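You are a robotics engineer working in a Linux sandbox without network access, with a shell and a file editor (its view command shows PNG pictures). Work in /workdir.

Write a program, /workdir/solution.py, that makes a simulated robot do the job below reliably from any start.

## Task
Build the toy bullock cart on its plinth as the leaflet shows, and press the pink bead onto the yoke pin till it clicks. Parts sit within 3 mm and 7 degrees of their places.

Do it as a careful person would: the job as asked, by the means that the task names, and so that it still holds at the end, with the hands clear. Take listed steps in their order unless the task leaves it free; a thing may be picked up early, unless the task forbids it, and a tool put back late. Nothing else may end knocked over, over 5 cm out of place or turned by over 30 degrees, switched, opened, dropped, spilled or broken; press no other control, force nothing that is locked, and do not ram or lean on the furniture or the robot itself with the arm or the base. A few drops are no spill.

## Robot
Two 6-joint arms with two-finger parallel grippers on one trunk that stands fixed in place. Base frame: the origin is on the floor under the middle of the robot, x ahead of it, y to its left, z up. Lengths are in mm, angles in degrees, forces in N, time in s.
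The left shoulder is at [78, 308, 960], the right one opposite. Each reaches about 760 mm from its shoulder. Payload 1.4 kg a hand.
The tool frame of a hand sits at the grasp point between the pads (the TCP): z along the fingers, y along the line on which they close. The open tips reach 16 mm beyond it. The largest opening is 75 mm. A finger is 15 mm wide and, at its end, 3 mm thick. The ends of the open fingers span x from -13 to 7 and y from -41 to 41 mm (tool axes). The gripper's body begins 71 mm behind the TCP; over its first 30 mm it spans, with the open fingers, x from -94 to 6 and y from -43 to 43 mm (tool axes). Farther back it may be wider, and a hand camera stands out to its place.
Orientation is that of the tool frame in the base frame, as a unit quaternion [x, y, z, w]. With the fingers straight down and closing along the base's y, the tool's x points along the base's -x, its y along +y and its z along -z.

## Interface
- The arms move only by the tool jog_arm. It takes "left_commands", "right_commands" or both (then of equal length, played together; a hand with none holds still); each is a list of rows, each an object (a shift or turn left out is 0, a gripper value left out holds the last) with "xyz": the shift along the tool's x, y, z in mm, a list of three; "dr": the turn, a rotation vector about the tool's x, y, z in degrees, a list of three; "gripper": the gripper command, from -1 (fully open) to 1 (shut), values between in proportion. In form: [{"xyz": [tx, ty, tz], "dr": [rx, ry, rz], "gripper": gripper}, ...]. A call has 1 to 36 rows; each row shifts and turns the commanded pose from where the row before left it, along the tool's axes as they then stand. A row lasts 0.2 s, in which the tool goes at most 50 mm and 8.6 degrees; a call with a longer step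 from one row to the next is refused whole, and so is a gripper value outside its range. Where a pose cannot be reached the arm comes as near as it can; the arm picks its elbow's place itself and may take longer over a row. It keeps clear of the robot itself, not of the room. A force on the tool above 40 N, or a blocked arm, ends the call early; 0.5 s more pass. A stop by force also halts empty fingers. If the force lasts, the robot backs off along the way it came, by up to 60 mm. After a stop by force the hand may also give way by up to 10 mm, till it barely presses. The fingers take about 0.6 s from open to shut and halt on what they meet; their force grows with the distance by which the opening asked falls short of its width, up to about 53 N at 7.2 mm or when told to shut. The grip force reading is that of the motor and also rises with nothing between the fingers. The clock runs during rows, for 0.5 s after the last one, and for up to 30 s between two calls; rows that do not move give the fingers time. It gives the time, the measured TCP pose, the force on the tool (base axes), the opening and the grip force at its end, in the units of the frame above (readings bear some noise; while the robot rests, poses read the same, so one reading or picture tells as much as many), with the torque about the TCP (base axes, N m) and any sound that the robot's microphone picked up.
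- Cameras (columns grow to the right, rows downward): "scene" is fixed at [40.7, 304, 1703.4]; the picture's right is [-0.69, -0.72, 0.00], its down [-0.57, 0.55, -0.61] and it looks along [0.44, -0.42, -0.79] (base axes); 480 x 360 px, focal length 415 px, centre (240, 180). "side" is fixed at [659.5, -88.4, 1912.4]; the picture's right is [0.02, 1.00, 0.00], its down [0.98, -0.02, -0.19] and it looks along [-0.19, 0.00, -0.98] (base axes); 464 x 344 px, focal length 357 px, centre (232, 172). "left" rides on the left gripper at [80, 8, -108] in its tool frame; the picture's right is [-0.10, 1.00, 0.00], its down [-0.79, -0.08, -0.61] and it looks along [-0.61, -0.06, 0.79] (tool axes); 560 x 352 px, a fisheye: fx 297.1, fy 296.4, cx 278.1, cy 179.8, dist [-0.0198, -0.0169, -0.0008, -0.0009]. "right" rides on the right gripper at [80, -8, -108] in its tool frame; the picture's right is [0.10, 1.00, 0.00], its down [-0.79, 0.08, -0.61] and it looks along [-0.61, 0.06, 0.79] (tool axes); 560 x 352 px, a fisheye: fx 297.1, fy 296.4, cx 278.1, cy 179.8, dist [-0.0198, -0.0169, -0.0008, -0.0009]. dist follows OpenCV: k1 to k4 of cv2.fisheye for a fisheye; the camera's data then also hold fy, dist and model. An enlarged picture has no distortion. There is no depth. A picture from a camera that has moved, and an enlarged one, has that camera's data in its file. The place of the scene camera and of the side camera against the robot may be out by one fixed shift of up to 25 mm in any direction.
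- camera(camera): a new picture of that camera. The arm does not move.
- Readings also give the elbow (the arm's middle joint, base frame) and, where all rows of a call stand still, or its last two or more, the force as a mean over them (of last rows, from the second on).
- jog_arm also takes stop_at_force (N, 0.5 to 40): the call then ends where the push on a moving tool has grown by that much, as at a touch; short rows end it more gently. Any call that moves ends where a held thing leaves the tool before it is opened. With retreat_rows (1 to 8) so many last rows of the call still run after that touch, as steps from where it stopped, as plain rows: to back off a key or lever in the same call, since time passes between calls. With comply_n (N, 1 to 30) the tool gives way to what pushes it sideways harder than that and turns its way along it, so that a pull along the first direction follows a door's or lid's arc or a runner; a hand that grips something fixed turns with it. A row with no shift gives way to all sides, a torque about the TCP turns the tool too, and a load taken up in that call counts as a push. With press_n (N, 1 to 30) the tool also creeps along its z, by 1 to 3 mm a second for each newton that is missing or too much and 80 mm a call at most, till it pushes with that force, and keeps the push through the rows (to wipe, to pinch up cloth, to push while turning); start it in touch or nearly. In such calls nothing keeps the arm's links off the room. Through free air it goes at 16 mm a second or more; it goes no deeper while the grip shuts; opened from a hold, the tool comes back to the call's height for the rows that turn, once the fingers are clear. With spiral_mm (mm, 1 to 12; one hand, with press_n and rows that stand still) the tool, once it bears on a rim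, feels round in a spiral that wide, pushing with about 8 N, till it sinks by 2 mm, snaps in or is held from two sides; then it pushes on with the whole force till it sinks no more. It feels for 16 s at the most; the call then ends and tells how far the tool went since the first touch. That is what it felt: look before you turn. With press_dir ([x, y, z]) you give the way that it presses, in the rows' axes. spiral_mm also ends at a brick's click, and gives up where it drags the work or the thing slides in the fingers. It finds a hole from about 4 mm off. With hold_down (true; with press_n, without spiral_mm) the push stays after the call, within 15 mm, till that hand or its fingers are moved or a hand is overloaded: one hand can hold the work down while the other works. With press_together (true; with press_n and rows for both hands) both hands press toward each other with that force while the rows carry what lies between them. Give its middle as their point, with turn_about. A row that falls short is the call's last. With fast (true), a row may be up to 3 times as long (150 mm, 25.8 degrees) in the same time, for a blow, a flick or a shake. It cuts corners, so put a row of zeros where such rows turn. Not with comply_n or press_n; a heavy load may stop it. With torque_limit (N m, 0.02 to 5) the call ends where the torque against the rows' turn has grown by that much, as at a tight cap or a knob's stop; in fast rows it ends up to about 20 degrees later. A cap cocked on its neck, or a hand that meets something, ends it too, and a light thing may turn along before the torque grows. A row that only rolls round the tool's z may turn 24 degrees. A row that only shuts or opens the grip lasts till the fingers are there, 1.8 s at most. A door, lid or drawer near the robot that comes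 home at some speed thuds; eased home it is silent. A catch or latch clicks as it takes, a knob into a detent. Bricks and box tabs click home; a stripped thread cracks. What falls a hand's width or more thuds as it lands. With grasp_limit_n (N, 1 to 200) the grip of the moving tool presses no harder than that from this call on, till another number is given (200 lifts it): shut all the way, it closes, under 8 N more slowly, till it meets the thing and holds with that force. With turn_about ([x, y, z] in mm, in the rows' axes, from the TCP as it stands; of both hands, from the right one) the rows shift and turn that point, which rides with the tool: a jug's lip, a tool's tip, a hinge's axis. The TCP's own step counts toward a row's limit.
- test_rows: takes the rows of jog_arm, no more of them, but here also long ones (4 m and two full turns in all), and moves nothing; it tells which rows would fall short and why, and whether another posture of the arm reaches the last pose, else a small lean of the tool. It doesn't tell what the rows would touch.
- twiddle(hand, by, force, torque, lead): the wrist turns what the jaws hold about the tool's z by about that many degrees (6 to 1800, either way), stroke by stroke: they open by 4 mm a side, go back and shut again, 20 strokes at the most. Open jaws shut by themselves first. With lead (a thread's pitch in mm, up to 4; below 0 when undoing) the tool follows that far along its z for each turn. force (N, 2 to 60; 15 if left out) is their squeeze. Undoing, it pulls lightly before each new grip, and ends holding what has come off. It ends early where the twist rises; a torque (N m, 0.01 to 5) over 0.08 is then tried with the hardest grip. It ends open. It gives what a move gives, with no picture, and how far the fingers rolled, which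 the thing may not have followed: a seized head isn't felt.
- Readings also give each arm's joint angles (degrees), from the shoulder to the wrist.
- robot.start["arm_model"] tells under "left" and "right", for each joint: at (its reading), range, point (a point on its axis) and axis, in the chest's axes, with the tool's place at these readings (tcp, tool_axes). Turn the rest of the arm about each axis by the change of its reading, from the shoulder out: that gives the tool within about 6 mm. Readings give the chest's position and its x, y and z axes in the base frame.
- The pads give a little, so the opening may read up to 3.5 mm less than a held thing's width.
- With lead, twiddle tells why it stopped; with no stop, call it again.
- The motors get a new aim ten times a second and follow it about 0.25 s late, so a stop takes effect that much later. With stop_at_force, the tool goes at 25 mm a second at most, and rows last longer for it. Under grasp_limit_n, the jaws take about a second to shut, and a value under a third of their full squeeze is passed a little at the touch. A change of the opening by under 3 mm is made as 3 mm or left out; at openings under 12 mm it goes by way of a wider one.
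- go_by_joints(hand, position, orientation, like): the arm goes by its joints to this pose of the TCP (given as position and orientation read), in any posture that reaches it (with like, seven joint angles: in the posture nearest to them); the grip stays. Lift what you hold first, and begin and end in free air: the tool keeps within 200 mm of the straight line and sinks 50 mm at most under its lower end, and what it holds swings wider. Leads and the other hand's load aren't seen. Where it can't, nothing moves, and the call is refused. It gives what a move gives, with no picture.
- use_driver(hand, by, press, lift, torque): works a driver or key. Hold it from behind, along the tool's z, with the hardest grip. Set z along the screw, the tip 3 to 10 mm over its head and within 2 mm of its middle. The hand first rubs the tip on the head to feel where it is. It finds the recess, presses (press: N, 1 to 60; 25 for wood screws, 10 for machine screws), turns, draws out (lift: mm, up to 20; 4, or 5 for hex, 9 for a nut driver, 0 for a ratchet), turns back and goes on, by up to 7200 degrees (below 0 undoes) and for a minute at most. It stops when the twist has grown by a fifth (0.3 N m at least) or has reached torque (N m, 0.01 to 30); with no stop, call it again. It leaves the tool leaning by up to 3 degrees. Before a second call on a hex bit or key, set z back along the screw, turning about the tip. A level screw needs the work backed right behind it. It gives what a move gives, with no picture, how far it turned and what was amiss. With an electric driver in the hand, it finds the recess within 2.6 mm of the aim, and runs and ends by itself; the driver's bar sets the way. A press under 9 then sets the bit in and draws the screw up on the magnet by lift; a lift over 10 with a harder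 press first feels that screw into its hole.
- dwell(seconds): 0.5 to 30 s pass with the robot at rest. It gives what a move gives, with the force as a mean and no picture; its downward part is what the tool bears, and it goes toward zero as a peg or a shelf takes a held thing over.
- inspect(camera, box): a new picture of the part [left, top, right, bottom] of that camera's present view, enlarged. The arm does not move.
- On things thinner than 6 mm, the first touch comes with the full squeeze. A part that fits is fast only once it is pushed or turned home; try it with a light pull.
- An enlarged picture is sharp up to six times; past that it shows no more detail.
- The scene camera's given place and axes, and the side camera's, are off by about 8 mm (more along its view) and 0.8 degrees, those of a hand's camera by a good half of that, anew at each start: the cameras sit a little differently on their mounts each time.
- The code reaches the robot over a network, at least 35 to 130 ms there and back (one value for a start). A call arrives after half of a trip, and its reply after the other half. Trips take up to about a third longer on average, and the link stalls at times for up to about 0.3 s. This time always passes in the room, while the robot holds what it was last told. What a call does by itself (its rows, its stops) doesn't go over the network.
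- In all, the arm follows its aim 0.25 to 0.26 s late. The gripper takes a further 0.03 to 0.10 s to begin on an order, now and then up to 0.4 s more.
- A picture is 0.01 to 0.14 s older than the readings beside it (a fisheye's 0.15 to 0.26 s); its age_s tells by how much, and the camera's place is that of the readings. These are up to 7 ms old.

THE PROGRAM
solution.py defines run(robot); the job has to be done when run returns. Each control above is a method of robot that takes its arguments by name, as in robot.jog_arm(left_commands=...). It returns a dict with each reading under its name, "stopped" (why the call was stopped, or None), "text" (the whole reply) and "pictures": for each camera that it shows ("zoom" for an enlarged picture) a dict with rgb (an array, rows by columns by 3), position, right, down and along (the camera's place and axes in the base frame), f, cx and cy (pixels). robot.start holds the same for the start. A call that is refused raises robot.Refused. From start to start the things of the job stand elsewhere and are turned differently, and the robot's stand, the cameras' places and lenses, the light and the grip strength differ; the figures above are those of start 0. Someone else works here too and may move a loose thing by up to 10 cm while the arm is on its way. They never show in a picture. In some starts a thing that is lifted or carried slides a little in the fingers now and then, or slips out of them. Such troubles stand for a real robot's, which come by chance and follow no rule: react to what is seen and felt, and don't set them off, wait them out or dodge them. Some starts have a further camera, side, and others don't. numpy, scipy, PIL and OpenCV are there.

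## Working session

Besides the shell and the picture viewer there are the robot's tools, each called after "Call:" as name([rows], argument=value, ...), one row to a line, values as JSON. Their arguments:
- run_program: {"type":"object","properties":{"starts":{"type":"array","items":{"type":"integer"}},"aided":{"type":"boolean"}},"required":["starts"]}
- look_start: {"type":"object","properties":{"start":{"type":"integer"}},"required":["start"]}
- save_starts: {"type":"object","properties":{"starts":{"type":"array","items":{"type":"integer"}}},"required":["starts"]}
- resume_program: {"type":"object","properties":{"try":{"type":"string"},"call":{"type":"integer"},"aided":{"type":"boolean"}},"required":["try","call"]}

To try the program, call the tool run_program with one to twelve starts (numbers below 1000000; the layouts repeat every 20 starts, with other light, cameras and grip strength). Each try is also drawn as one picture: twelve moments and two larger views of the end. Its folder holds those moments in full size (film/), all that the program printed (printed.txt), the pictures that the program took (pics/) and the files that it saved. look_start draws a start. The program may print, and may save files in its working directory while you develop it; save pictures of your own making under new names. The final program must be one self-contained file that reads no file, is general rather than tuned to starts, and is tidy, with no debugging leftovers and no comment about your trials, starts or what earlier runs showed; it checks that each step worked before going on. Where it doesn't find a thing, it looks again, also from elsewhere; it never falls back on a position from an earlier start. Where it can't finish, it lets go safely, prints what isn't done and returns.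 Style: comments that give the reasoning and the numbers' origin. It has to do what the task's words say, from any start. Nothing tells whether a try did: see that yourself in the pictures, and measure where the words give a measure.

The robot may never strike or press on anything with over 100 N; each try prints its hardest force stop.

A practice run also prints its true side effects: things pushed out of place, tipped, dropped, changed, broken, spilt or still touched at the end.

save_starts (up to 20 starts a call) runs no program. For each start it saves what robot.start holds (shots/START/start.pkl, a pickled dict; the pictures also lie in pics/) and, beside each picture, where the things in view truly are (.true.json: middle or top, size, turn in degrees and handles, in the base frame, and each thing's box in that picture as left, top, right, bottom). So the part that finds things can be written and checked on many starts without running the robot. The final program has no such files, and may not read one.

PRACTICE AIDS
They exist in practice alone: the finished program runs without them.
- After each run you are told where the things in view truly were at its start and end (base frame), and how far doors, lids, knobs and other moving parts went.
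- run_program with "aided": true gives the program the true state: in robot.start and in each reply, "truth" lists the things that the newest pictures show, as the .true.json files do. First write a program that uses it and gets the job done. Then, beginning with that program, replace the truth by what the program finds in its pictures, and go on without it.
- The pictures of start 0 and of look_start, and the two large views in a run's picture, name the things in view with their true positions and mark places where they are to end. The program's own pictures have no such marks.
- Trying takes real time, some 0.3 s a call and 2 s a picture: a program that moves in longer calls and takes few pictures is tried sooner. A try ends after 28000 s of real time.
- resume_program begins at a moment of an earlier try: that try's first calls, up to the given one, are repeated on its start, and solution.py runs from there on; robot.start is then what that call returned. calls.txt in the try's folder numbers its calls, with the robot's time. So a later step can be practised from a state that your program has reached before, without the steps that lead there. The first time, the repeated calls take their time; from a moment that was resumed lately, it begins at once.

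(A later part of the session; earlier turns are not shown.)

View /workdir/runs/034_start70/film.png

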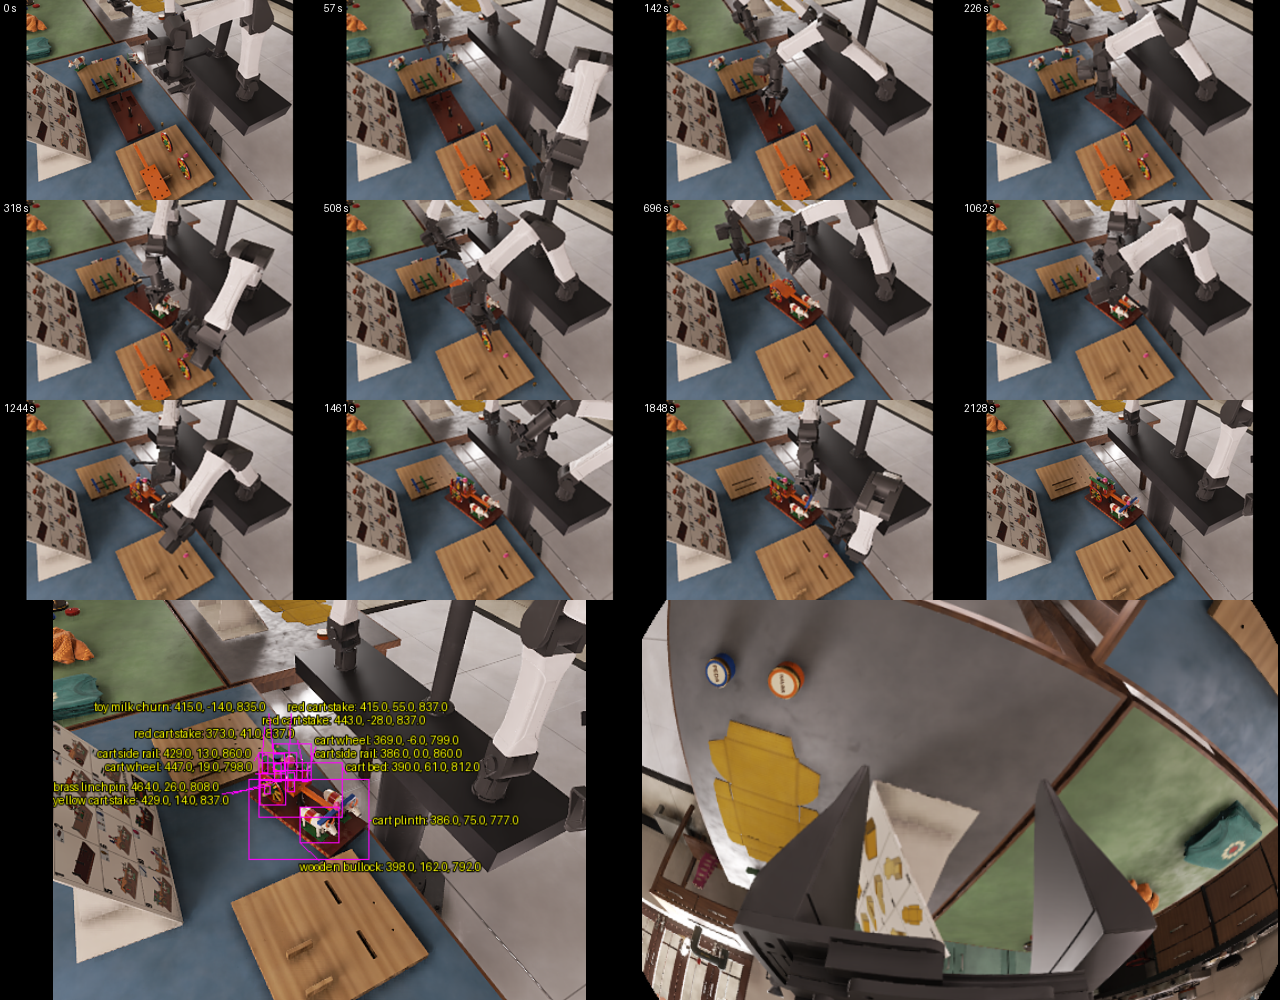

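```bash
cd /workdir; tail -1 runs/034_start70/log.txt; awk -F'[][ ]' '$2>=268 && $2<=335' runs/034_start61/log.txt | grep -v "views\|opening\|rooms" | cut -c1-200
```

```text
[1098 2128/3141] DONE
[270 505/814]     look left j0 bed 0.71 wheel 0.81
[270 505/814]    miss [[-0.25, 0.01, 0.82]] was [[-0.0, 0.0, 0.9]] [-0.6 -0.1 -1.5] sd [5.24 9.87 0.56]
[271 505/817]     look right j0 bed 0.70 wheel 0.75
[271 505/817]    miss [[-0.34, 0.18, 0.68]] was [[-0.3, 0.0, 0.8]] [-0.4 -0.   0.6] sd [0.92 1.61 0.38]
[271 505/817] CHECKPOINT 271 5
[271 505/817]    tightness [0.7]
[271 505/817] pick linchpin left cost 5.6 direct w 11.8 at [439. 185. 777.] z [ 0.35  0.37 -0.86] grasp [ 7. -0. 21.] q [-25.  34. 110.  23.  32. -68.]
[273 513/824]     look left j1 linch 0.58
[273 513/825]     find linchpin True (array([450., 196., 761.]), array([-0.68, -0.72, -0.11])) ['474 0.54 30', '465 0.51 25']
[273 513/831]    tightness [4.7, 6.2]
[273 513/831] pick linchpin left cost 18.2 direct w 11.8 at [442. 187. 772.] z [ 0.35  0.37 -0.86] grasp [12. -0. 14.] q [-24.  35. 109.  23.  29. -65.]
[275 521/839]     look left j0 linch 0.54
[275 521/840]     find linchpin True (array([452., 197., 760.]), array([-0.66, -0.74, -0.1 ])) ['511 0.55 31', '486 0.55 31']
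[277 525/846]     look left j0 linch 0.54
[277 525/846]       trim [[3.4, 4.4, -3.1]] [ 0.    0.76  0.   -0.98  1.87  0.  ] False
[278 527/848]       trim [[0.1, 3.7, -4.5]] [ 0.    0.84  0.   -0.38  1.18  0.  ] False
[280 530/851]       trim [[-6.7, 3.8, -8.1]] [ 0.   -0.    0.    0.42  0.    3.03] False
[281 531/853]       trim [[-2.3, 1.0, -7.4]] [ 0.   -0.    0.   -0.29 -0.    0.  ] False
[282 532/855]       trim [[-3.5, 1.5, -7.0]] [ 0. -0.  0.  0.  0.  0.] True
[283 534/856]       led 5.2 0.3 joint 2
[284 535/858]       led 0.3 0.1 joint 2
[285 535/860]     look left j0 linch 0.49
[285 535/860]       trim [[0.9, 1.2, -2.4]] [ 0.    0.46  0.   -0.46  0.5   0.  ] False
[286 537/862]       trim [[-0.3, 0.1, -4.0]] [ 0.    0.65  0.   -0.41 -0.01  0.  ] False
[287 538/864]   grasp error [1.5 0.2 3.1] [-1.5  1.4 -1.8]
[288 540/866]   width 10.8
[289 542/869] fit linchpin at [467.  28. 804.] z [-0.12 -0.9  -0.43] q [-12.  59.  83.  32. -63. -93.]
[290 547/878] TROUBLE the linchpin slipped out of the left hand
[292 552/886]     look left j0 bed 0.69 wheel 0.75 wheel 0.67 bullo 0.75 bullo 0.75 linch 0.14 plint 0.73
[292 552/886] CHECKPOINT 292 5
[294 557/893]     look left j0 
[294 557/894]     find linchpin True (array([437., 191., 770.]), array([-0.02,  0.06, -1.  ])) ['442 0.66 44', '353 0.47 15']
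[294 557/897]    tightness [1.5]
[294 557/897] pick linchpin left cost 28.2 via w 11.8 at [433. 201. 774.] z [ 0.24 -0.73 -0.64] grasp [ -0. -11.   1.] q [ -1.  33. 122.   5. -47.  65.]
[296 566/906]     look left j1 linch 0.51
[296 566/907]     find linchpin True (array([436., 197., 771.]), array([-0.02,  0.13, -0.99])) ['582 0.53 30', '423 0.47 22']
[298 571/913]     look left j0 linch 0.55
[298 571/913]       trim [[5.6, -8.0, 2.8]] [-0.93  0.    0.   -1.91 -0.61  0.  ] False
[299 574/916]       trim [[0.9, -1.3, 0.9]] [ 0.    0.   -0.03  0.   -0.6   1.39] False
[300 575/917]       trim [[-0.1, -1.0, 0.3]] [0. 0. 0. 0. 0. 0.] True
[301 575/919]     look left j0 linch 0.48
[301 575/919]       trim [[-0.2, -0.2, 0.4]] [0. 0. 0. 0. 0. 0.] True
[301 575/919]   grasp error [-0.4 -0.2 -0.2] [-0.6  0.8 -2.3]
[302 578/922]   width 0.0
[302 578/922] TROUBLE the fingers closed to 0 mm on the linchpin, not to 12 mm
[306 586/934]     look left j0 bed 0.70 wheel 0.75 wheel 0.77 bullo 0.77 bullo 0.76 plint 0.80
[306 586/934] CHECKPOINT 306 5
[308 590/939]     look left j0 
[308 590/940]     find linchpin True (array([439., 187., 769.]), array([ 0.03, -0.05,  1.  ])) ['379 0.73 58', '395 0.59 37']
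[308 590/941]    tightness [0.0]
[308 590/941] pick linchpin left cost 2.5 direct w 11.8 at [440. 187. 785.] z [-0.05 -0.05 -1.  ] grasp [ 1.  1. 20.] q [-11.  38.  99.  43.   0. -91.]
[310 598/948]     look left j0 linch 0.81
[312 600/952]     look left j0 linch 0.81
[312 600/952]       trim [[-0.5, -2.5, -3.8]] [ 0.    0.72  0.   -0.52 -0.89  0.  ] False
[313 602/953]       trim [[1.7, -0.9, 6.4]] [ 0.   -0.94  0.    0.31 -0.23  0.  ] False
[314 604/955]       trim [[1.5, 1.1, 2.3]] [ 0.   -0.43  0.    0.03  0.47  0.  ] False
[315 605/956]       trim [[-1.1, 0.0, -3.1]] [-0.02  0.48  0.    0.    0.   -0.49] False
[317 608/959]       trim [[1.5, 0.3, 6.2]] [ 0.   -1.89 -0.    0.45  0.19  0.  ] False
[318 609/961]       trim [[-0.1, 0.2, -4.2]] [ 0.03 -0.    0.   -0.43  0.    0.  ] False
[319 610/962]       trim [[-3.1, 0.8, -4.1]] [ 0.04 -0.    0.    0.    0.    1.57] False
[320 612/963]       trim [[-2.7, 0.1, -3.9]] [ 0. -0.  0.  0.  0.  0.] True
[321 613/965]       led 4.1 0.6 joint 2
[322 614/965]       led 0.6 -5.1 joint 2
[323 614/967]     look left j0 linch 0.82
[323 614/967]       trim [[1.1, -0.7, -1.2]] [ 0.    0.    0.41 -0.96 -0.2   0.  ] False
[324 616/968]       trim [[3.2, 0.1, 1.0]] [ 0.    0.   -0.35  0.    0.25 -0.94] False
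[325 617/969]       trim [[-0.4, 0.3, 0.0]] [0. 0. 0. 0. 0. 0.] True
[325 617/969]   grasp error [-0.2  0.5 -0. ] [-1.   0.7  1.5]
[326 619/971]   width 10.3
[327 620/973] fit linchpin at [348.  14. 802.] z [ 0.07  0.04 -1.  ] q [-55.  33. 100.  45.   6. 105.]
[329 624/977] TROUBLE the linchpin slipped out of the left hand
[331 628/986]     look left j0 tray 0.17 bed 0.79 wheel 0.77 wheel 0.80 bullo 0.79 bullo 0.77 linch 0.36 plint 0.84
[331 628/986] CHECKPOINT 331 5
[331 628/986]    tightness [0.0]
[331 628/986] pick linchpin left cost 5.6 direct w 11.8 at [534. 117. 774.] z [ 0.04 -0.48 -0.87] grasp [ 2.  7. 21.] q [  -9.   57.   79.   35.  -28. -106.]
[333 632/993]     look left j0 tray 0.12 linch 0.00
[333 632/993]     find linchpin True (array([522., 140., 746.]), array([ 0.32, -0.95, -0.01])) ['449 0.57 38', '563 0.53 37']
[333 632/1001]    tightness [8.1, 9.1]
[333 632/1001] pick linchpin left cost 29.8 via w 11.8 at [521. 134. 757.] z [ 0.25  0.1  -0.96] grasp [11.  3.  9.] q [-29.  58.  75.  34.  12.  46.]
[335 648/1015]     look left j0 linch 0.52
[335 648/1016]     find linchpin True (array([526., 129., 747.]), array([-0.45,  0.89,  0.01])) ['658 0.68 82', '658 0.68 81']
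[335 648/1019]    tightness [3.5]
[335 648/1019] pick linchpin left cost 26.7 via w 11.8 at [521. 132. 760.] z [ 0.23  0.12 -0.97] grasp [13. -3.  9.] q [-28.  61.  65.  43.  13.  39.]
```

```bash
cd /workdir && ls && wc -l src/*
```

```text
__pycache__
an1.py
an2.py
an3.py
build.py
cal.pkl
dev.py
dry.py
dryall.sh
ed.py
fake.py
final.py
fit.py
head.txt
hook.py
kin0.py
layouts.pkl
old_dry
pics
plan.json
q.py
raw.py
rect.py
retrack.py
rp.py
runs
sess.py
shots
solution.py
src
src_023
src_025
src_027
src_028
src_031
src_032
src_033
src_034
st.py
start0
t_plan.py
t_survey.py
tile.py
v
wh.py
x1.py
x2.py
x3.py
x4.py
x5.py
x6.py
x7.py
   305 src/a_geometry.py
   202 src/b_parts.py
   352 src/c_sight.py
   108 src/d_search.py
   256 src/e_world.py
   385 src/f_arm.py
   343 src/g_plan.py
   298 src/h_move.py
   698 src/i_job.py
  2947 total
```

```bash
cd /workdir && cat src/i_job.py
```

```text
# ---------------------------------------------------------------- picking and fitting

PRESSING = 12       # how much an upright tool matters for a push fit: leaning by 20 degrees it gives 22 N, by 40 only 12 N


def near_fingers(hand, part):
    """Points that a picture of the part at the fingertips has to hold."""
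    points, tips = carry(part.pose(), part.shape.extremes), carry(hand.pose(), 10 * Z)
    return np.vstack([points[np.linalg.norm(points - tips, axis=1) < 110], around(tips, 45)])


class Fitting:
    """One go at fitting a held part, while the camera of its hand and that of the other hand watch from two sides."""

    def __init__(self, fitter, hand, station, copy):
        self.fitter, self.hand, self.station, self.copy = fitter, hand, station, copy
        self.part, self.watcher, self.sights, self.pressed = hand.held, None, [], False

    def tool(self, gap):
        """The tool's pose with the part's tips that far before the mouths."""
        station = self.station
        return shift((station.depth + gap) * station.way_out()) @ station.pose() @ self.copy @ inverse(self.part.local)

    def tips(self):
        return carry(self.part.local @ inverse(self.copy), self.station.tips)

    def course(self, station, height, aside=0):
        """The points of the tool to steer by, where they are with the part that high in a station, and the way out."""
        points = (self.station.lane or self.station).tips
        return (carry(self.part.local @ inverse(self.copy), points), carry(station.pose(), points + height * Z) + aside,
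                station.way_out())

    def height(self):
        return self.station.miss(self.part)[:, 2].max()

    def gap(self):
        return self.station.miss(self.part)[:, 2].min() - self.station.depth

    def inside(self):
        """Whether the part is in so far that it would stay. It is then never pulled out again: if it is tilted,
        it locks in its hole and takes the cart along."""
        station = self.station
        return self.pressed or (-8 < self.height() < 0.58 * station.depth and station.aside(self.part) < 4 + station.play)

    def doubt(self):
        """The covariance of the tips against their base, along the station's axes."""
        axes, tips = self.station.pose()[:3, :3], carry(self.hand.pose(), self.tips())
        return np.mean([axes.T @ self.part.doubt(self.station.base, tip) @ axes for tip in tips], 0)

    def doubt_across(self):
        return np.sqrt(np.linalg.eigvalsh(self.doubt()[:2, :2])[-1])

    def scene(self):
        """What the pictures have to hold: the part, and enough of the base to tell where the mouths are."""
        middle, base = self.station.mouths().mean(0), self.station.base
        points = carry(base.pose(), base.shape.points[::5])
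        return np.vstack([points[np.linalg.norm(points - middle, axis=1) < 100], around(middle, 45), near_fingers(self.hand, self.part)])

    def watch(self, *cameras):
        """Looks through these cameras, or through both."""
        seen, base = {}, self.station.base
        for camera in cameras or [self.hand.camera] + [self.watcher] * (self.watcher is not None):
            before = self.station.miss(self.part)  # DEV
            for thing, support in self.fitter.look(camera, self.scene(), self.part, base).support.items():
                seen[thing] = max(support, seen.get(thing, 0))
            log('   miss', self.station.miss(self.part).round(2).tolist(), 'was', before.round(1).tolist(), (rotvec(self.station.misfit(self.part)) / DEG).round(1), 'sd', np.sqrt(np.diag(self.doubt())).round(2))
        for thing in base, self.part:
            if not cameras and seen.get(thing, 1) < World.FAIR - 0.05:
                thing.checked = thing is self.hand.held
                raise Trouble(f'the {thing.name} is not where it should be')

    def post_watcher(self):
        """Brings the other camera to where it will tell most about the tips, once they are just before the mouths."""
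        fitter, world, hand, station = self.fitter, self.fitter.world, self.hand, self.station
        things, real, home = [self.part, station.base, *hand.fingers], world.remember(), self.tool(-station.depth)

        def judge(camera):
            world.foresee(camera.preview(points), things)
            return 14 * self.doubt_across() + 4 * np.sqrt(self.doubt()[2, 2])

        postures = [joints for joints in hand.joints_for(np.array([self.tool(6), home, home @ shift(-BACK_OFF * Z)]))
                    if np.all(np.isfinite(joints))] + [hand.joints]
        hand.stand(postures[0], hand.width)
        hand.wander(10)
        points = self.scene()
        world.foresee(hand.camera.preview(points), things)
        ranked = fitter.rank_views([fitter.other(hand)], station.mouths().mean(0) + 5 * station.way_out(), (240, 310, 390, 480), 32,
                                   judge, self.sights, postures)
        world.restore(real)
        camera = fitter.take_view(ranked, self.sights)
        log('   views', len(ranked), [(round(r[0], 1), r[3].round(2).tolist()) for r in ranked[:3]], 'took', camera and self.sights[-1].round(2))
        if camera is not None:
            self.watcher = camera
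            self.watch(camera)

    def approach(self):
        """After a long way the hand may be 20 mm off, so it first stops where the part and the fingertips have that room."""
        fitter, hand, gaps = self.fitter, self.hand, np.array([25, 37, 50, 65])
        postures = hand.joints_for(np.array([self.tool(gap) for gap in gaps]))
        centres, radii = fitter.balls(hand, np.nan_to_num(postures), hand.width)
        rooms = Room(fitter.world, self.part).gaps(centres[:, radii < 6], radii[radii < 6], 20)
        rooms += np.minimum(body_gaps(centres, radii) - 10, 0)
        log('   rooms', rooms.round(1), hand.strain(postures).round(1))
        fitter.travel(hand, postures[np.argmin(np.minimum(hand.strain(postures), 99) + gaps / 8 - rooms)])
        self.part.loosen(1, 0.3)
        self.watch(self.hand.camera)
        self.post_watcher()

    def line_up(self, aside):
        """Brings the tips before the mouths, till a look finds no more than a small correction to be made."""
        hand, station = self.hand, self.station
        for count in range(7):
            if Room(self.fitter.world, self.part).crowding(self.tool(-station.depth)[None], [hand.width], station.lift(), 7)[0] == np.inf:
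                raise Trouble(f'there is no room for the hand as the {self.part.name} sits in it')
            if self.gap() > 17 or station.tilt(self.part) > (2.2 + 0.7 * count) * DEG:
                # With all joints at work it may stray by 4 mm.
                hand.slide(*[self.tool(self.gap() - 5)] * int(self.gap() > 30), self.tool(13), pace=0.3)
                hand.trim(*self.course(station, station.depth, aside), 7, 1.5)
            else:
                moved = hand.trim(*self.course(station, station.depth, aside), 5, 0.6 if station.lane is None else 1.2)
                if moved < 2.5 + 1.5 * count:
                    return
                if moved == np.inf:
                    self.back_out()
            self.watch()
            if self.doubt_across() > 0.65 and len(self.sights) < 2:
                self.post_watcher()
        raise Trouble(f'the {self.part.name} can not be lined up')

    def back_out(self):
        hand, way, gap = self.hand, self.station.way_out(), self.gap()
        if gap < -3:
            hand.withdraw((9 - gap) * way, 0.2)
        else:       # by one joint, so that the others keep their aim
            hand.go([hand.led_on(self.tips(), way, max(7 - gap, 4))], 0.2, free=False)
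        self.fitter.shaken(hand)

    def wiggle(self, force, sideways):
        """Pushes the part in lightly, with a growing push all round and a twist to and fro."""
        axes, angles = self.station.pose()[:3, :3], np.arange(18) * 60 * DEG
        sizes = np.linspace(0.45, 1, len(angles)) * sideways
        sizes[[0, -1]] = 0
        pushes = np.c_[sizes * np.cos(angles), sizes * np.sin(angles), np.full(len(angles), -force)]
        twists = np.outer(100 * sizes * np.sin(0.75 * angles) * (not self.part.kind.round), Z)
        self.hand.bear(self.tips().mean(0), np.c_[pushes @ axes.T, twists @ axes.T])
        log('   wiggled', self.station.miss(self.part).round(2).tolist())

    def feel_in(self):
        """Whether the part has begun to go in. Held up on the rim, it feels about; if it then shows right in the mouth,
        it does so once more, and harder."""
        station, part = self.station, self.part
        for force in (1.5, 2.6):
            if self.height() > station.depth - 0.55 * min(station.depth, 11):
                self.wiggle(force, 2.6 if part.name == 'bullock' else 1.7)
            self.fitter.shaken(self.hand, pushed=True)
            if self.gap() < -1.5:
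                self.watch()
                if station.engages(part) or self.inside():
                    return True
            if self.gap() > -1.5 or station.aside(part) > 1.5:
                break
        return False

    def enter(self):
        """Gets the tips into the mouths. After two misses the pictures are taken to be a little off, and it aims aside."""
        hand, station = self.hand, self.station
        for misses, offset in enumerate([(0, 0), (0, 0), (0, 1), (0, -1), (1, 0), (-1, 0)]):
            aside = 1.2 * station.pose()[:3, :2] @ np.linalg.eigh(self.doubt()[:2, :2])[1] @ offset
            self.line_up(aside)
            hand.stab(*self.course(station, station.depth, aside), min(station.depth + 2, 11))
            log('   stabbed', station.miss(self.part).round(2).tolist(), 'lag', ((hand.aim - hand.joints) / DEG).round(1))
            if self.feel_in():
                return
            self.back_out()
            self.watch()
            if misses % 2 == 0:
                self.post_watcher()
        raise Trouble(f'the {self.part.name} does not go in')

    def seat(self):
        """Takes a part that has begun to go in home, or so near that its weight does the rest."""
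        hand, station = self.hand, self.station
        falls = station.way_out()[2]
        for count, force in enumerate((0, 0, 2, 3.5)[int(falls > 0.5) + int(self.height() < 3.5):]):
            if station.miss(self.part)[:, 2].mean() < 1.5 + falls * (0.8 + 0.5 * count) + 2 * self.part.must_click:
                break
            if force:       # the arm gives by about 4 mm a newton
                self.wiggle(force + min(self.height(), 8) / 4, 0.7 + force / 2)
            else:
                hand.slide(*[self.tool(self.gap() + 3)] * count, self.tool(-station.depth - 2), pace=GENTLY, free=False)
                log('   slid', station.miss(self.part).round(2).tolist(), 'lag', ((hand.aim - hand.joints) / DEG).round(1))
            self.fitter.shaken(hand, pushed=True)
            self.watch()

    def follow_lane(self):
        """Takes a wheel home along its lane, by 17 mm at a time and setting it straight before each push.
        At the end it aims beyond its place, and farther with each try."""
        hand, part, lane = self.hand, self.part, self.station.lane

        def tool(height):
            return lane.base.pose() @ lane.local_for(part, height) @ inverse(part.local)

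        for count in range(7):
            height = self.height()
            if height < 1.1 + 0.15 * count:
                break
            log('   lane', lane.miss(part).round(1).tolist(), 'tilt %.1f' % (lane.tilt(part) / DEG))
            if lane.tilt(part) > 1.5 * DEG:
                hand.slide(tool(height), pace=0.3, free=False)
            hand.trim(*self.course(lane, min(self.height(), lane.depth + 2))[:2], tolerance=1.4)
            log('   lane', lane.miss(part).round(1).tolist(), 'tilt %.1f' % (lane.tilt(part) / DEG))
            hand.slide(tool(max(height - 17, -1.5 - count / 2)), pace=GENTLY, free=False)
            log('   slid', self.station.miss(self.part).round(2).tolist(), 'lane', lane.miss(self.part).round(1).tolist(), 'lag', ((hand.aim - hand.joints) / DEG).round(1))
            self.fitter.shaken(hand, pushed=True)
            self.watch()

    def press_home(self):
        """Presses ever harder, within the 6 to 30 N that push fits need, till there is a click. The robot ends the call
        where the wrist gives by 20 degrees; a push that leans a little toward the tool's own direction puts that off."""
        hand, self.pressed = self.hand, True
        way = unit(0.35 * hand.pose()[:3, 2] - self.station.way_out())
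        try:
            for force in (11, 14, 17, 20, 24, 29, 34):
                if self.part.must_click:
                    hand.bear(self.tips()[0], [np.r_[force * way, 0, 0, 0]])
                    log('   pressed', force, self.station.miss(self.part).round(2).tolist(), self.part.must_click)
            hand.relax()
        except Trouble:
            if hand.held is None:
                raise
        self.fitter.shaken(hand)
        if self.part.must_click:
            raise Trouble(f'the {self.part.name} does not click')

    def let_go(self):
        station, part, height = self.station, self.part, max(self.height(), 0)
        self.fitter.release(self.hand, station.base)
        self.fitter.shaken(self.hand)
        fall = height * station.way_out()[2] / 2
        station.assume(part, height - fall, 1 + fall)
        self.watch()
        part.checked = station.engages(part) if part.must_click else station.holds(part)
        if not part.checked:
            raise Trouble(f'the {part.name} does not sit right')

    def run(self, begun=False):
        """Fits the part, or only takes it home if it has begun to go in. From the side the wrist is too soft
        to press; a part that has to click is then left on its pin, to be taken anew from above."""
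        log('fit', self.part.name, 'at', self.station.pose()[:3, 3].round(), 'z', self.tool(0)[:3, 2].round(2), 'q', (self.hand.joints_for(self.tool(0)) / DEG).round())
        if not begun:
            self.approach()
        try:
            if not begun:
                self.enter()
            elif not self.part.must_click:
                self.post_watcher()
            if self.part.must_click and (begun or angle_between(self.hand.pose()[:3, 2], -Z) < 25 * DEG):
                self.press_home()
            elif self.station.lane is not None:
                self.follow_lane()
            else:
                self.seat()
            if not self.inside():
                raise Trouble(f'the {self.part.name} does not go home')
        except Trouble:
            if self.hand.held is not None and self.inside():
                self.let_go()
            elif self.hand.held is not None:
                self.hand.withdraw(max(20 - self.gap(), 10) * self.station.way_out(), 0.2)
                self.fitter.shaken(self.hand)
            raise
        self.let_go()


class Fitter(Robot):
    """Takes parts from where they lie to where they are wanted."""

    def __init__(self, robot):
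< truncated lines 281-424 >
...ing(self, hand, begun[0], begun[0].copy_for(part)).run(begun=True)
                    return begun[0]
                hand.slide(shift(35 * Z) @ hand.pose(), pace=0.3, free=False)
                if route.pivot is not None and not part.kind.round:
                    self.see_roll(hand, route.pivot)
                    if goals is not None and route.goals is not goals:      # only now can the rest of the way be planned
                        continue
            station, copy = route.put(hand)
            if station.depth:
                Fitting(self, hand, station, copy).run()
            else:
                self.put_down(hand, station, copy)
            if goals is None or (station in goals and not part.must_click):
                return station
        raise Trouble(f'the {part.name} got no nearer to its place')


# ---------------------------------------------------------------- the job

def leaflet_steps(world):
    """The parts in the leaflet's order, each with its places."""
    plinth, bed, sides = world.plinth, world.bed, (1, -1)

    def pair(x):
        return [(x, 0, 0), (-x, 0, 0)]

    def on_deck(xs, ys):
        return [Station(bed, shift(x, y, DECK), 9) for x in xs for y in ys]

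    def on_axle(side):
        """A wheel hangs so low that its rim would catch the plinth's side. So from there on it is held high,
        which rocks the bed by half of what its pegs allow. Askew by over 3 degrees it locks, so it is steered
        by two points of its axis."""
        local = along(side * Y, (0, side * (BOLSTER + HUB + 0.5), AXLE_Z))
        lane = Station(plinth, on_posts @ turn(X, side * 3 * DEG) @ local, 28, [-HUB * Z, 28 * Z])
        return Station(bed, local, 40, [-HUB * Z], 0.8, lane)

    stakes, on_posts = np.multiply(STAKE_Y, sides), shift(BED_X, 0, POST_TOP)
    return [('bullock', [Station(plinth, shift(POCKET_X, side * POCKET_Y, POCKET_FLOOR), SLAB - POCKET_FLOOR, pair(34), 0.7)
                         for side in sides]),
            ('bed', [Station(plinth, on_posts, 8.7, pair(PEG_X))]),
            ('wheel', [on_axle(side) for side in sides]),
            ('linchpin', [Station(bed, shift(0, side * PIN_Y, AXLE_Z + 4.87), 11) for side in sides]),
            ('driver', on_deck([RIDER_X], [0])),
            ('churn', on_deck([-RIDER_X], [0])),
            ('yellow stake', on_deck([0], stakes)),
            ('red stake', on_deck([STAKE_X, -STAKE_X], stakes)),
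            ('rail', [Station(bed, shift(0, y, DECK + STAKE_TOP), 12.2, pair(STAKE_X)) for y in stakes]),
            ('yoke', [Station(bed, shift(YOKE_X, 0, POLE_TOP) @ turn(Z, 90 * DEG), 16.6, pair(20))]),
            ('bead', [Station(bed, shift(YOKE_X, 0, 15), 10, [(0, 0, 0)])])]


class Job(Fitter):
    PATIENCE = 7        # tries at one step
    # While the second of each pair is in its place, the first can't have left its own.
    HELD_BY = {'bed': 'wheel', 'wheel': 'linchpin', 'yellow stake': 'rail', 'red stake': 'rail', 'yoke': 'bead'}

    def __init__(self, robot):
        super().__init__(robot)
        self.steps, self.plinth_ready, self.failures = leaflet_steps(self.world), False, collections.Counter()
        for name, stations in self.steps:
            for part in self.world.named(name):
                part.seats = [(station.base, station.local) for station in stations]

    def loose_parts(self):
        return [part for part in self.world.parts if part not in self.world.racked]

    def survey(self):
        world = self.world
        self.search([world.left_tray, world.right_tray, world.plinth] + self.loose_parts())
        for thing in [world.left_tray, world.right_tray] + self.loose_parts() + [world.plinth]:
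            self.locate(thing)

    def plinth_places(self):
        """The plinth's own pose, and others near the table's edge in which it is clear of the trays. Each has a cost:
        for the move, for tight room, and for loose parts that would have to be cleared away."""
        world, yaws = self.world, turn(Z, np.arange(-180, 180, 5) * DEG)
        x, y, k = (grid.ravel() for grid in np.meshgrid((0, 12, 25, 45), np.arange(-180, 240, 5), np.arange(len(yaws))))
        edge = world.table.shape.points[:, 0].min() + abs(yaws[k, 0, :2]) @ PLINTH_HALF
        poses = world.table.pose() @ shift(np.c_[edge + x, y, 0 * x]) @ yaws[k]
        rims = np.vstack([carry(thing.pose(), thing.shape.points[::3]) for thing in (world.left_tray, world.right_tray)])
        gaps = outside_cart(carry(inverse(poses), rims[abs(rims[:, 2] - TABLE_TOP - 8) < 4])).min(1)
        costs = 3 + 12 * np.exp(-gaps / 6)
        order = np.argsort(costs + x / 15)
        order = order[gaps[order] > 4]
        order = order[np.unique((k // 3 + 100 * (y // 30))[order], return_index=True)[1]]      # the best of each neighbourhood
        poses, costs = np.vstack([world.plinth.pose()[None], poses[order]]), np.r_[0, costs[order]]
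        for part in self.loose_parts():
            costs += 3 * (outside_cart(carry(inverse(poses) @ part.pose(), part.shape.extremes)).min(1) < 14)
        return poses, costs

    def choose_plinth_place(self):
        """The plinth is loose, and mostly stands where the arms reach it only at full stretch. This imagines the whole
        job done at each of its places, and returns the one where that is easiest; None if that is where it stands."""
        world, hands = self.world, self.hands
        places, costs = self.plinth_places()
        world.plinth_stops, real = places[1::len(places) // 40 + 1], world.remember()
        work = [(world.plinth, Station(None, world.plinth.pose()))] + [
            pair for name, stations in self.steps for pair in zip(world.named(name), stations)]
        picks = [Route(world, hands, part, [], 14).table(Station(None, part.pose(), 12), True).min(-1) for part, _ in work]
        bead, pin = work[-1]
        work, picks = work + [(bead, Station(pin.base, pin.local, upright=PRESSING))], picks + [np.zeros(picks[-1].shape)]
        world.scenery = [world.plinth]
        for (part, station), pick in zip(work, picks):
            route = Route(world, hands, part, [], 5)
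            tools, copies = (station.pose() @ route.grasps.tools).reshape(-1, 4, 4), route.grasps.tools.shape[1]
            tools, grasps = tools[tools[:, 2, 2] < 0.1], np.flatnonzero(tools[:, 2, 2] < 0.1) // copies
            crowding = route.room.crowding(tools, route.opening(route.grasps.widths[grasps], station), station.lift())
            moves, best = places @ inverse(world.plinth.pose()), np.full(len(places), 25.0)
            for hand, own in zip(hands, pick):
                # A loose part can be put down and taken anew in any other way.
                anew = np.inf if part in world.racked else Route.REGRASP + (3 if np.isfinite(own).any() else 12)
                totals = crowding + route.grasps.costs[grasps] / 2 + np.minimum(own[grasps], anew)
                order = np.argsort(totals)[:np.sum(totals < 25)]
                order = order[np.unique(np.round(3 * tools[order, :3, 1:3]), axis=0, return_index=True)[1]]     # one for each direction
                best = np.minimum(best, (totals[order] + awkwardness(hand, moves[:, None] @ tools[order], (
                    moves[:, :3, :3] @ station.lift())[:, None], station.upright)).min(1, initial=np.inf))
            best[0] *= part is not world.plinth
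            costs += best + best ** 2 / 20      # one hard step is worse than several that are a little awkward
            if part is not world.plinth:
                part.parent, part.local = station.base, station.local
                world.scenery.append(part)
        world.restore(real)
        log('plinth to', places[costs.argmin()][:3, 3].round(), (rotvec(places[costs.argmin()]) / DEG).round(), 'cost %.0f stay %.0f of %d' % (costs.min(), costs[0], len(costs)))
        return places[costs.argmin()] if costs.argmin() else None

    def place_plinth(self):
        world = self.world
        self.survey()
        place = self.choose_plinth_place()
        world.plinth_place = world.plinth.pose() if place is None else place
        for part in self.loose_parts():
            if outside_cart(carry(inverse(world.plinth_place) @ part.pose(), part.shape.extremes)).min() < 14:
                self.bring(part, None)
        if place is not None:
            self.bring(world.plinth, [Station(None, place)])
        self.plinth_ready = True

    def add_part(self, name, stations):
        free = [station for station in stations if station not in self.fitted]
        parts = [part for part in self.world.named(name) if part not in self.fitted.values()]
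        # What is in hand or half fitted comes first; of racked parts the nearest, which frees the way to the others.
        # After repeated failures another one has its turn.
        parts.sort(key=lambda part: (part.parent not in self.hands + [free[0].base], len(part.grips) // 3, part.middle()[0]))
        part = parts[0]
        self.locate(free[0].base)
        self.locate(part)
        there = [station for station in free if part.parent not in self.hands and station.holds(part)]
        station = there[0] if there else self.bring(part, free)
        part.hand_over(station.base)
        self.fitted[station] = part
        print(f'A {name} is in its place.')

    def audit(self):
        """Looks the cart over from near by. A part that two views fail to show in its place, and none does, counts as
        loose again. Returns whether there is no such part."""
        world, unsure, misses, sights = self.world, dict(self.fitted), collections.Counter(), []
        self.locate(world.plinth)
        while unsure and len(sights) < 5:
            parts = list(unsure.values())
            points = np.vstack([around(part.middle(), min(part.shape.reach, 60) + 20) for part in parts])
            camera = self.view(parts, points, (250, 320), 42, sights)
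            if camera is None:
                break
            self.shaken(camera.hand)
            for station, part in unsure.items():
                station.assume(part, 0.5, 1.5)
            support = self.look(camera, points, world.plinth, *parts).support
            if support.get(world.plinth, 1) < World.FAIR:
                world.plinth.checked = False
                self.locate(world.plinth)
                continue
            for station, part in list(unsure.items()):
                if support.get(part, 0) > part.good - 0.1 and station.holds(part):
                    del unsure[station]
                elif part in support:
                    log('   unsure', part.name, round(support[part], 2), station.miss(part).round(1).tolist(), round(station.tilt(part) / DEG))
                    misses[part] += 1
        self.unseen.clear()
        firm = {part.name for station, part in self.fitted.items() if station not in unsure}
        amiss = {station: part for station, part in unsure.items() if misses[part] > 1 and self.HELD_BY.get(part.name) not in firm}
        for station, part in amiss.items():
            log('TROUBLE', 'audit', part.name)
            part.checked = False
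            part.jolt(4)
            del self.fitted[station]
        return not amiss

    def free_hands(self, let_go):
        """Gets both hands into free air; a held part is put down if so wanted."""
        for hand in self.hands:
            if hand.held is not None:
                hand.withdraw(15 * Z)
                hand.held.jolt(1)
            elif Room(self.world).arm_gaps(hand, hand.joints[None], [hand.width])[0] < 8:
                hand.grip(np.clip(hand.width + 9, 13, OPEN))
                hand.withdraw(-BACK_OFF * hand.pose()[:3, 2])
        for hand in self.hands:
            if hand.held is not None and let_go:
                self.bring(hand.held, None)

    def next_step(self):
        if not self.plinth_ready:
            return 'plinth', self.place_plinth
        for name, stations in self.steps:
            if not all(station in self.fitted for station in stations):
                return name, lambda: self.add_part(name, stations)
        return 'check', self.audit

    def build(self):
        """Does the first step that isn't done, till the finished cart has passed its check. After a failure the cart
        is checked, too, and every second time the part is taken anew."""
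        failed = False
        while True:
            name, step = self.next_step()
            try:
                if failed:
                    failed = False
                    self.world.doubt_all()
                    self.free_hands(self.failures[name] % 2 == 0)
                    if self.fitted and not self.audit():
                        continue
                checkpoint(self)
                passed = step()
                if passed:
                    return
                if name == 'check':
                    raise Trouble('not all parts are seen in their places')
                self.failures[name] = max(0, self.failures[name] - 2)
                for station, part in self.fitted.items():
                    if not station.holds(part) or self.unseen[part] > 2:
                        raise Trouble(f'the {part.name} seems to have left its place')
            except Exception as trouble:        # also errors of calculation, as from a picture with next to nothing in it
                log('TROUBLE', trouble if isinstance(trouble, Trouble) else __import__('traceback').format_exc())
                self.failures[name], failed = self.failures[name] + 1, True
                if self.failures[name] >= self.PATIENCE:
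                    raise Trouble(trouble)
                print(f'Trying the {name} again, because {trouble}.')

    def undone(self):
        return [name for name, stations in self.steps for station in stations if station not in self.fitted]

    def stand_clear(self):
        """Puts down what is held and takes both hands away. Where that fails, a hand lets go just above what lies under it."""
        for last_resort in (False, False, True):
            try:
                for hand in self.hands:
                    if last_resort and hand.held is not None:
                        points = carry(hand.held.pose(), hand.held.shape.extremes)
                        hand.withdraw((3 - (points[:, 2] - self.world.ground(points)).min()) * Z, GENTLY)
                        self.release(hand, None)
                self.free_hands(True)
                for hand in self.hands:
                    self.park(hand)
                return
            except Exception as trouble:
                print(f'The hands are not clear yet, because {trouble}.')


def run(robot):
    job = Job(robot)
    try:
        job.build()
        print('The cart is built, and the bead has clicked.')
    except Trouble as trouble:
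        print(f'Gave up, because {trouble}. Not done: {", ".join(job.undone()) or "the last check"}.')
    job.stand_clear()


def log(*words):
    print(*words)


def checkpoint(job):
    pass
```

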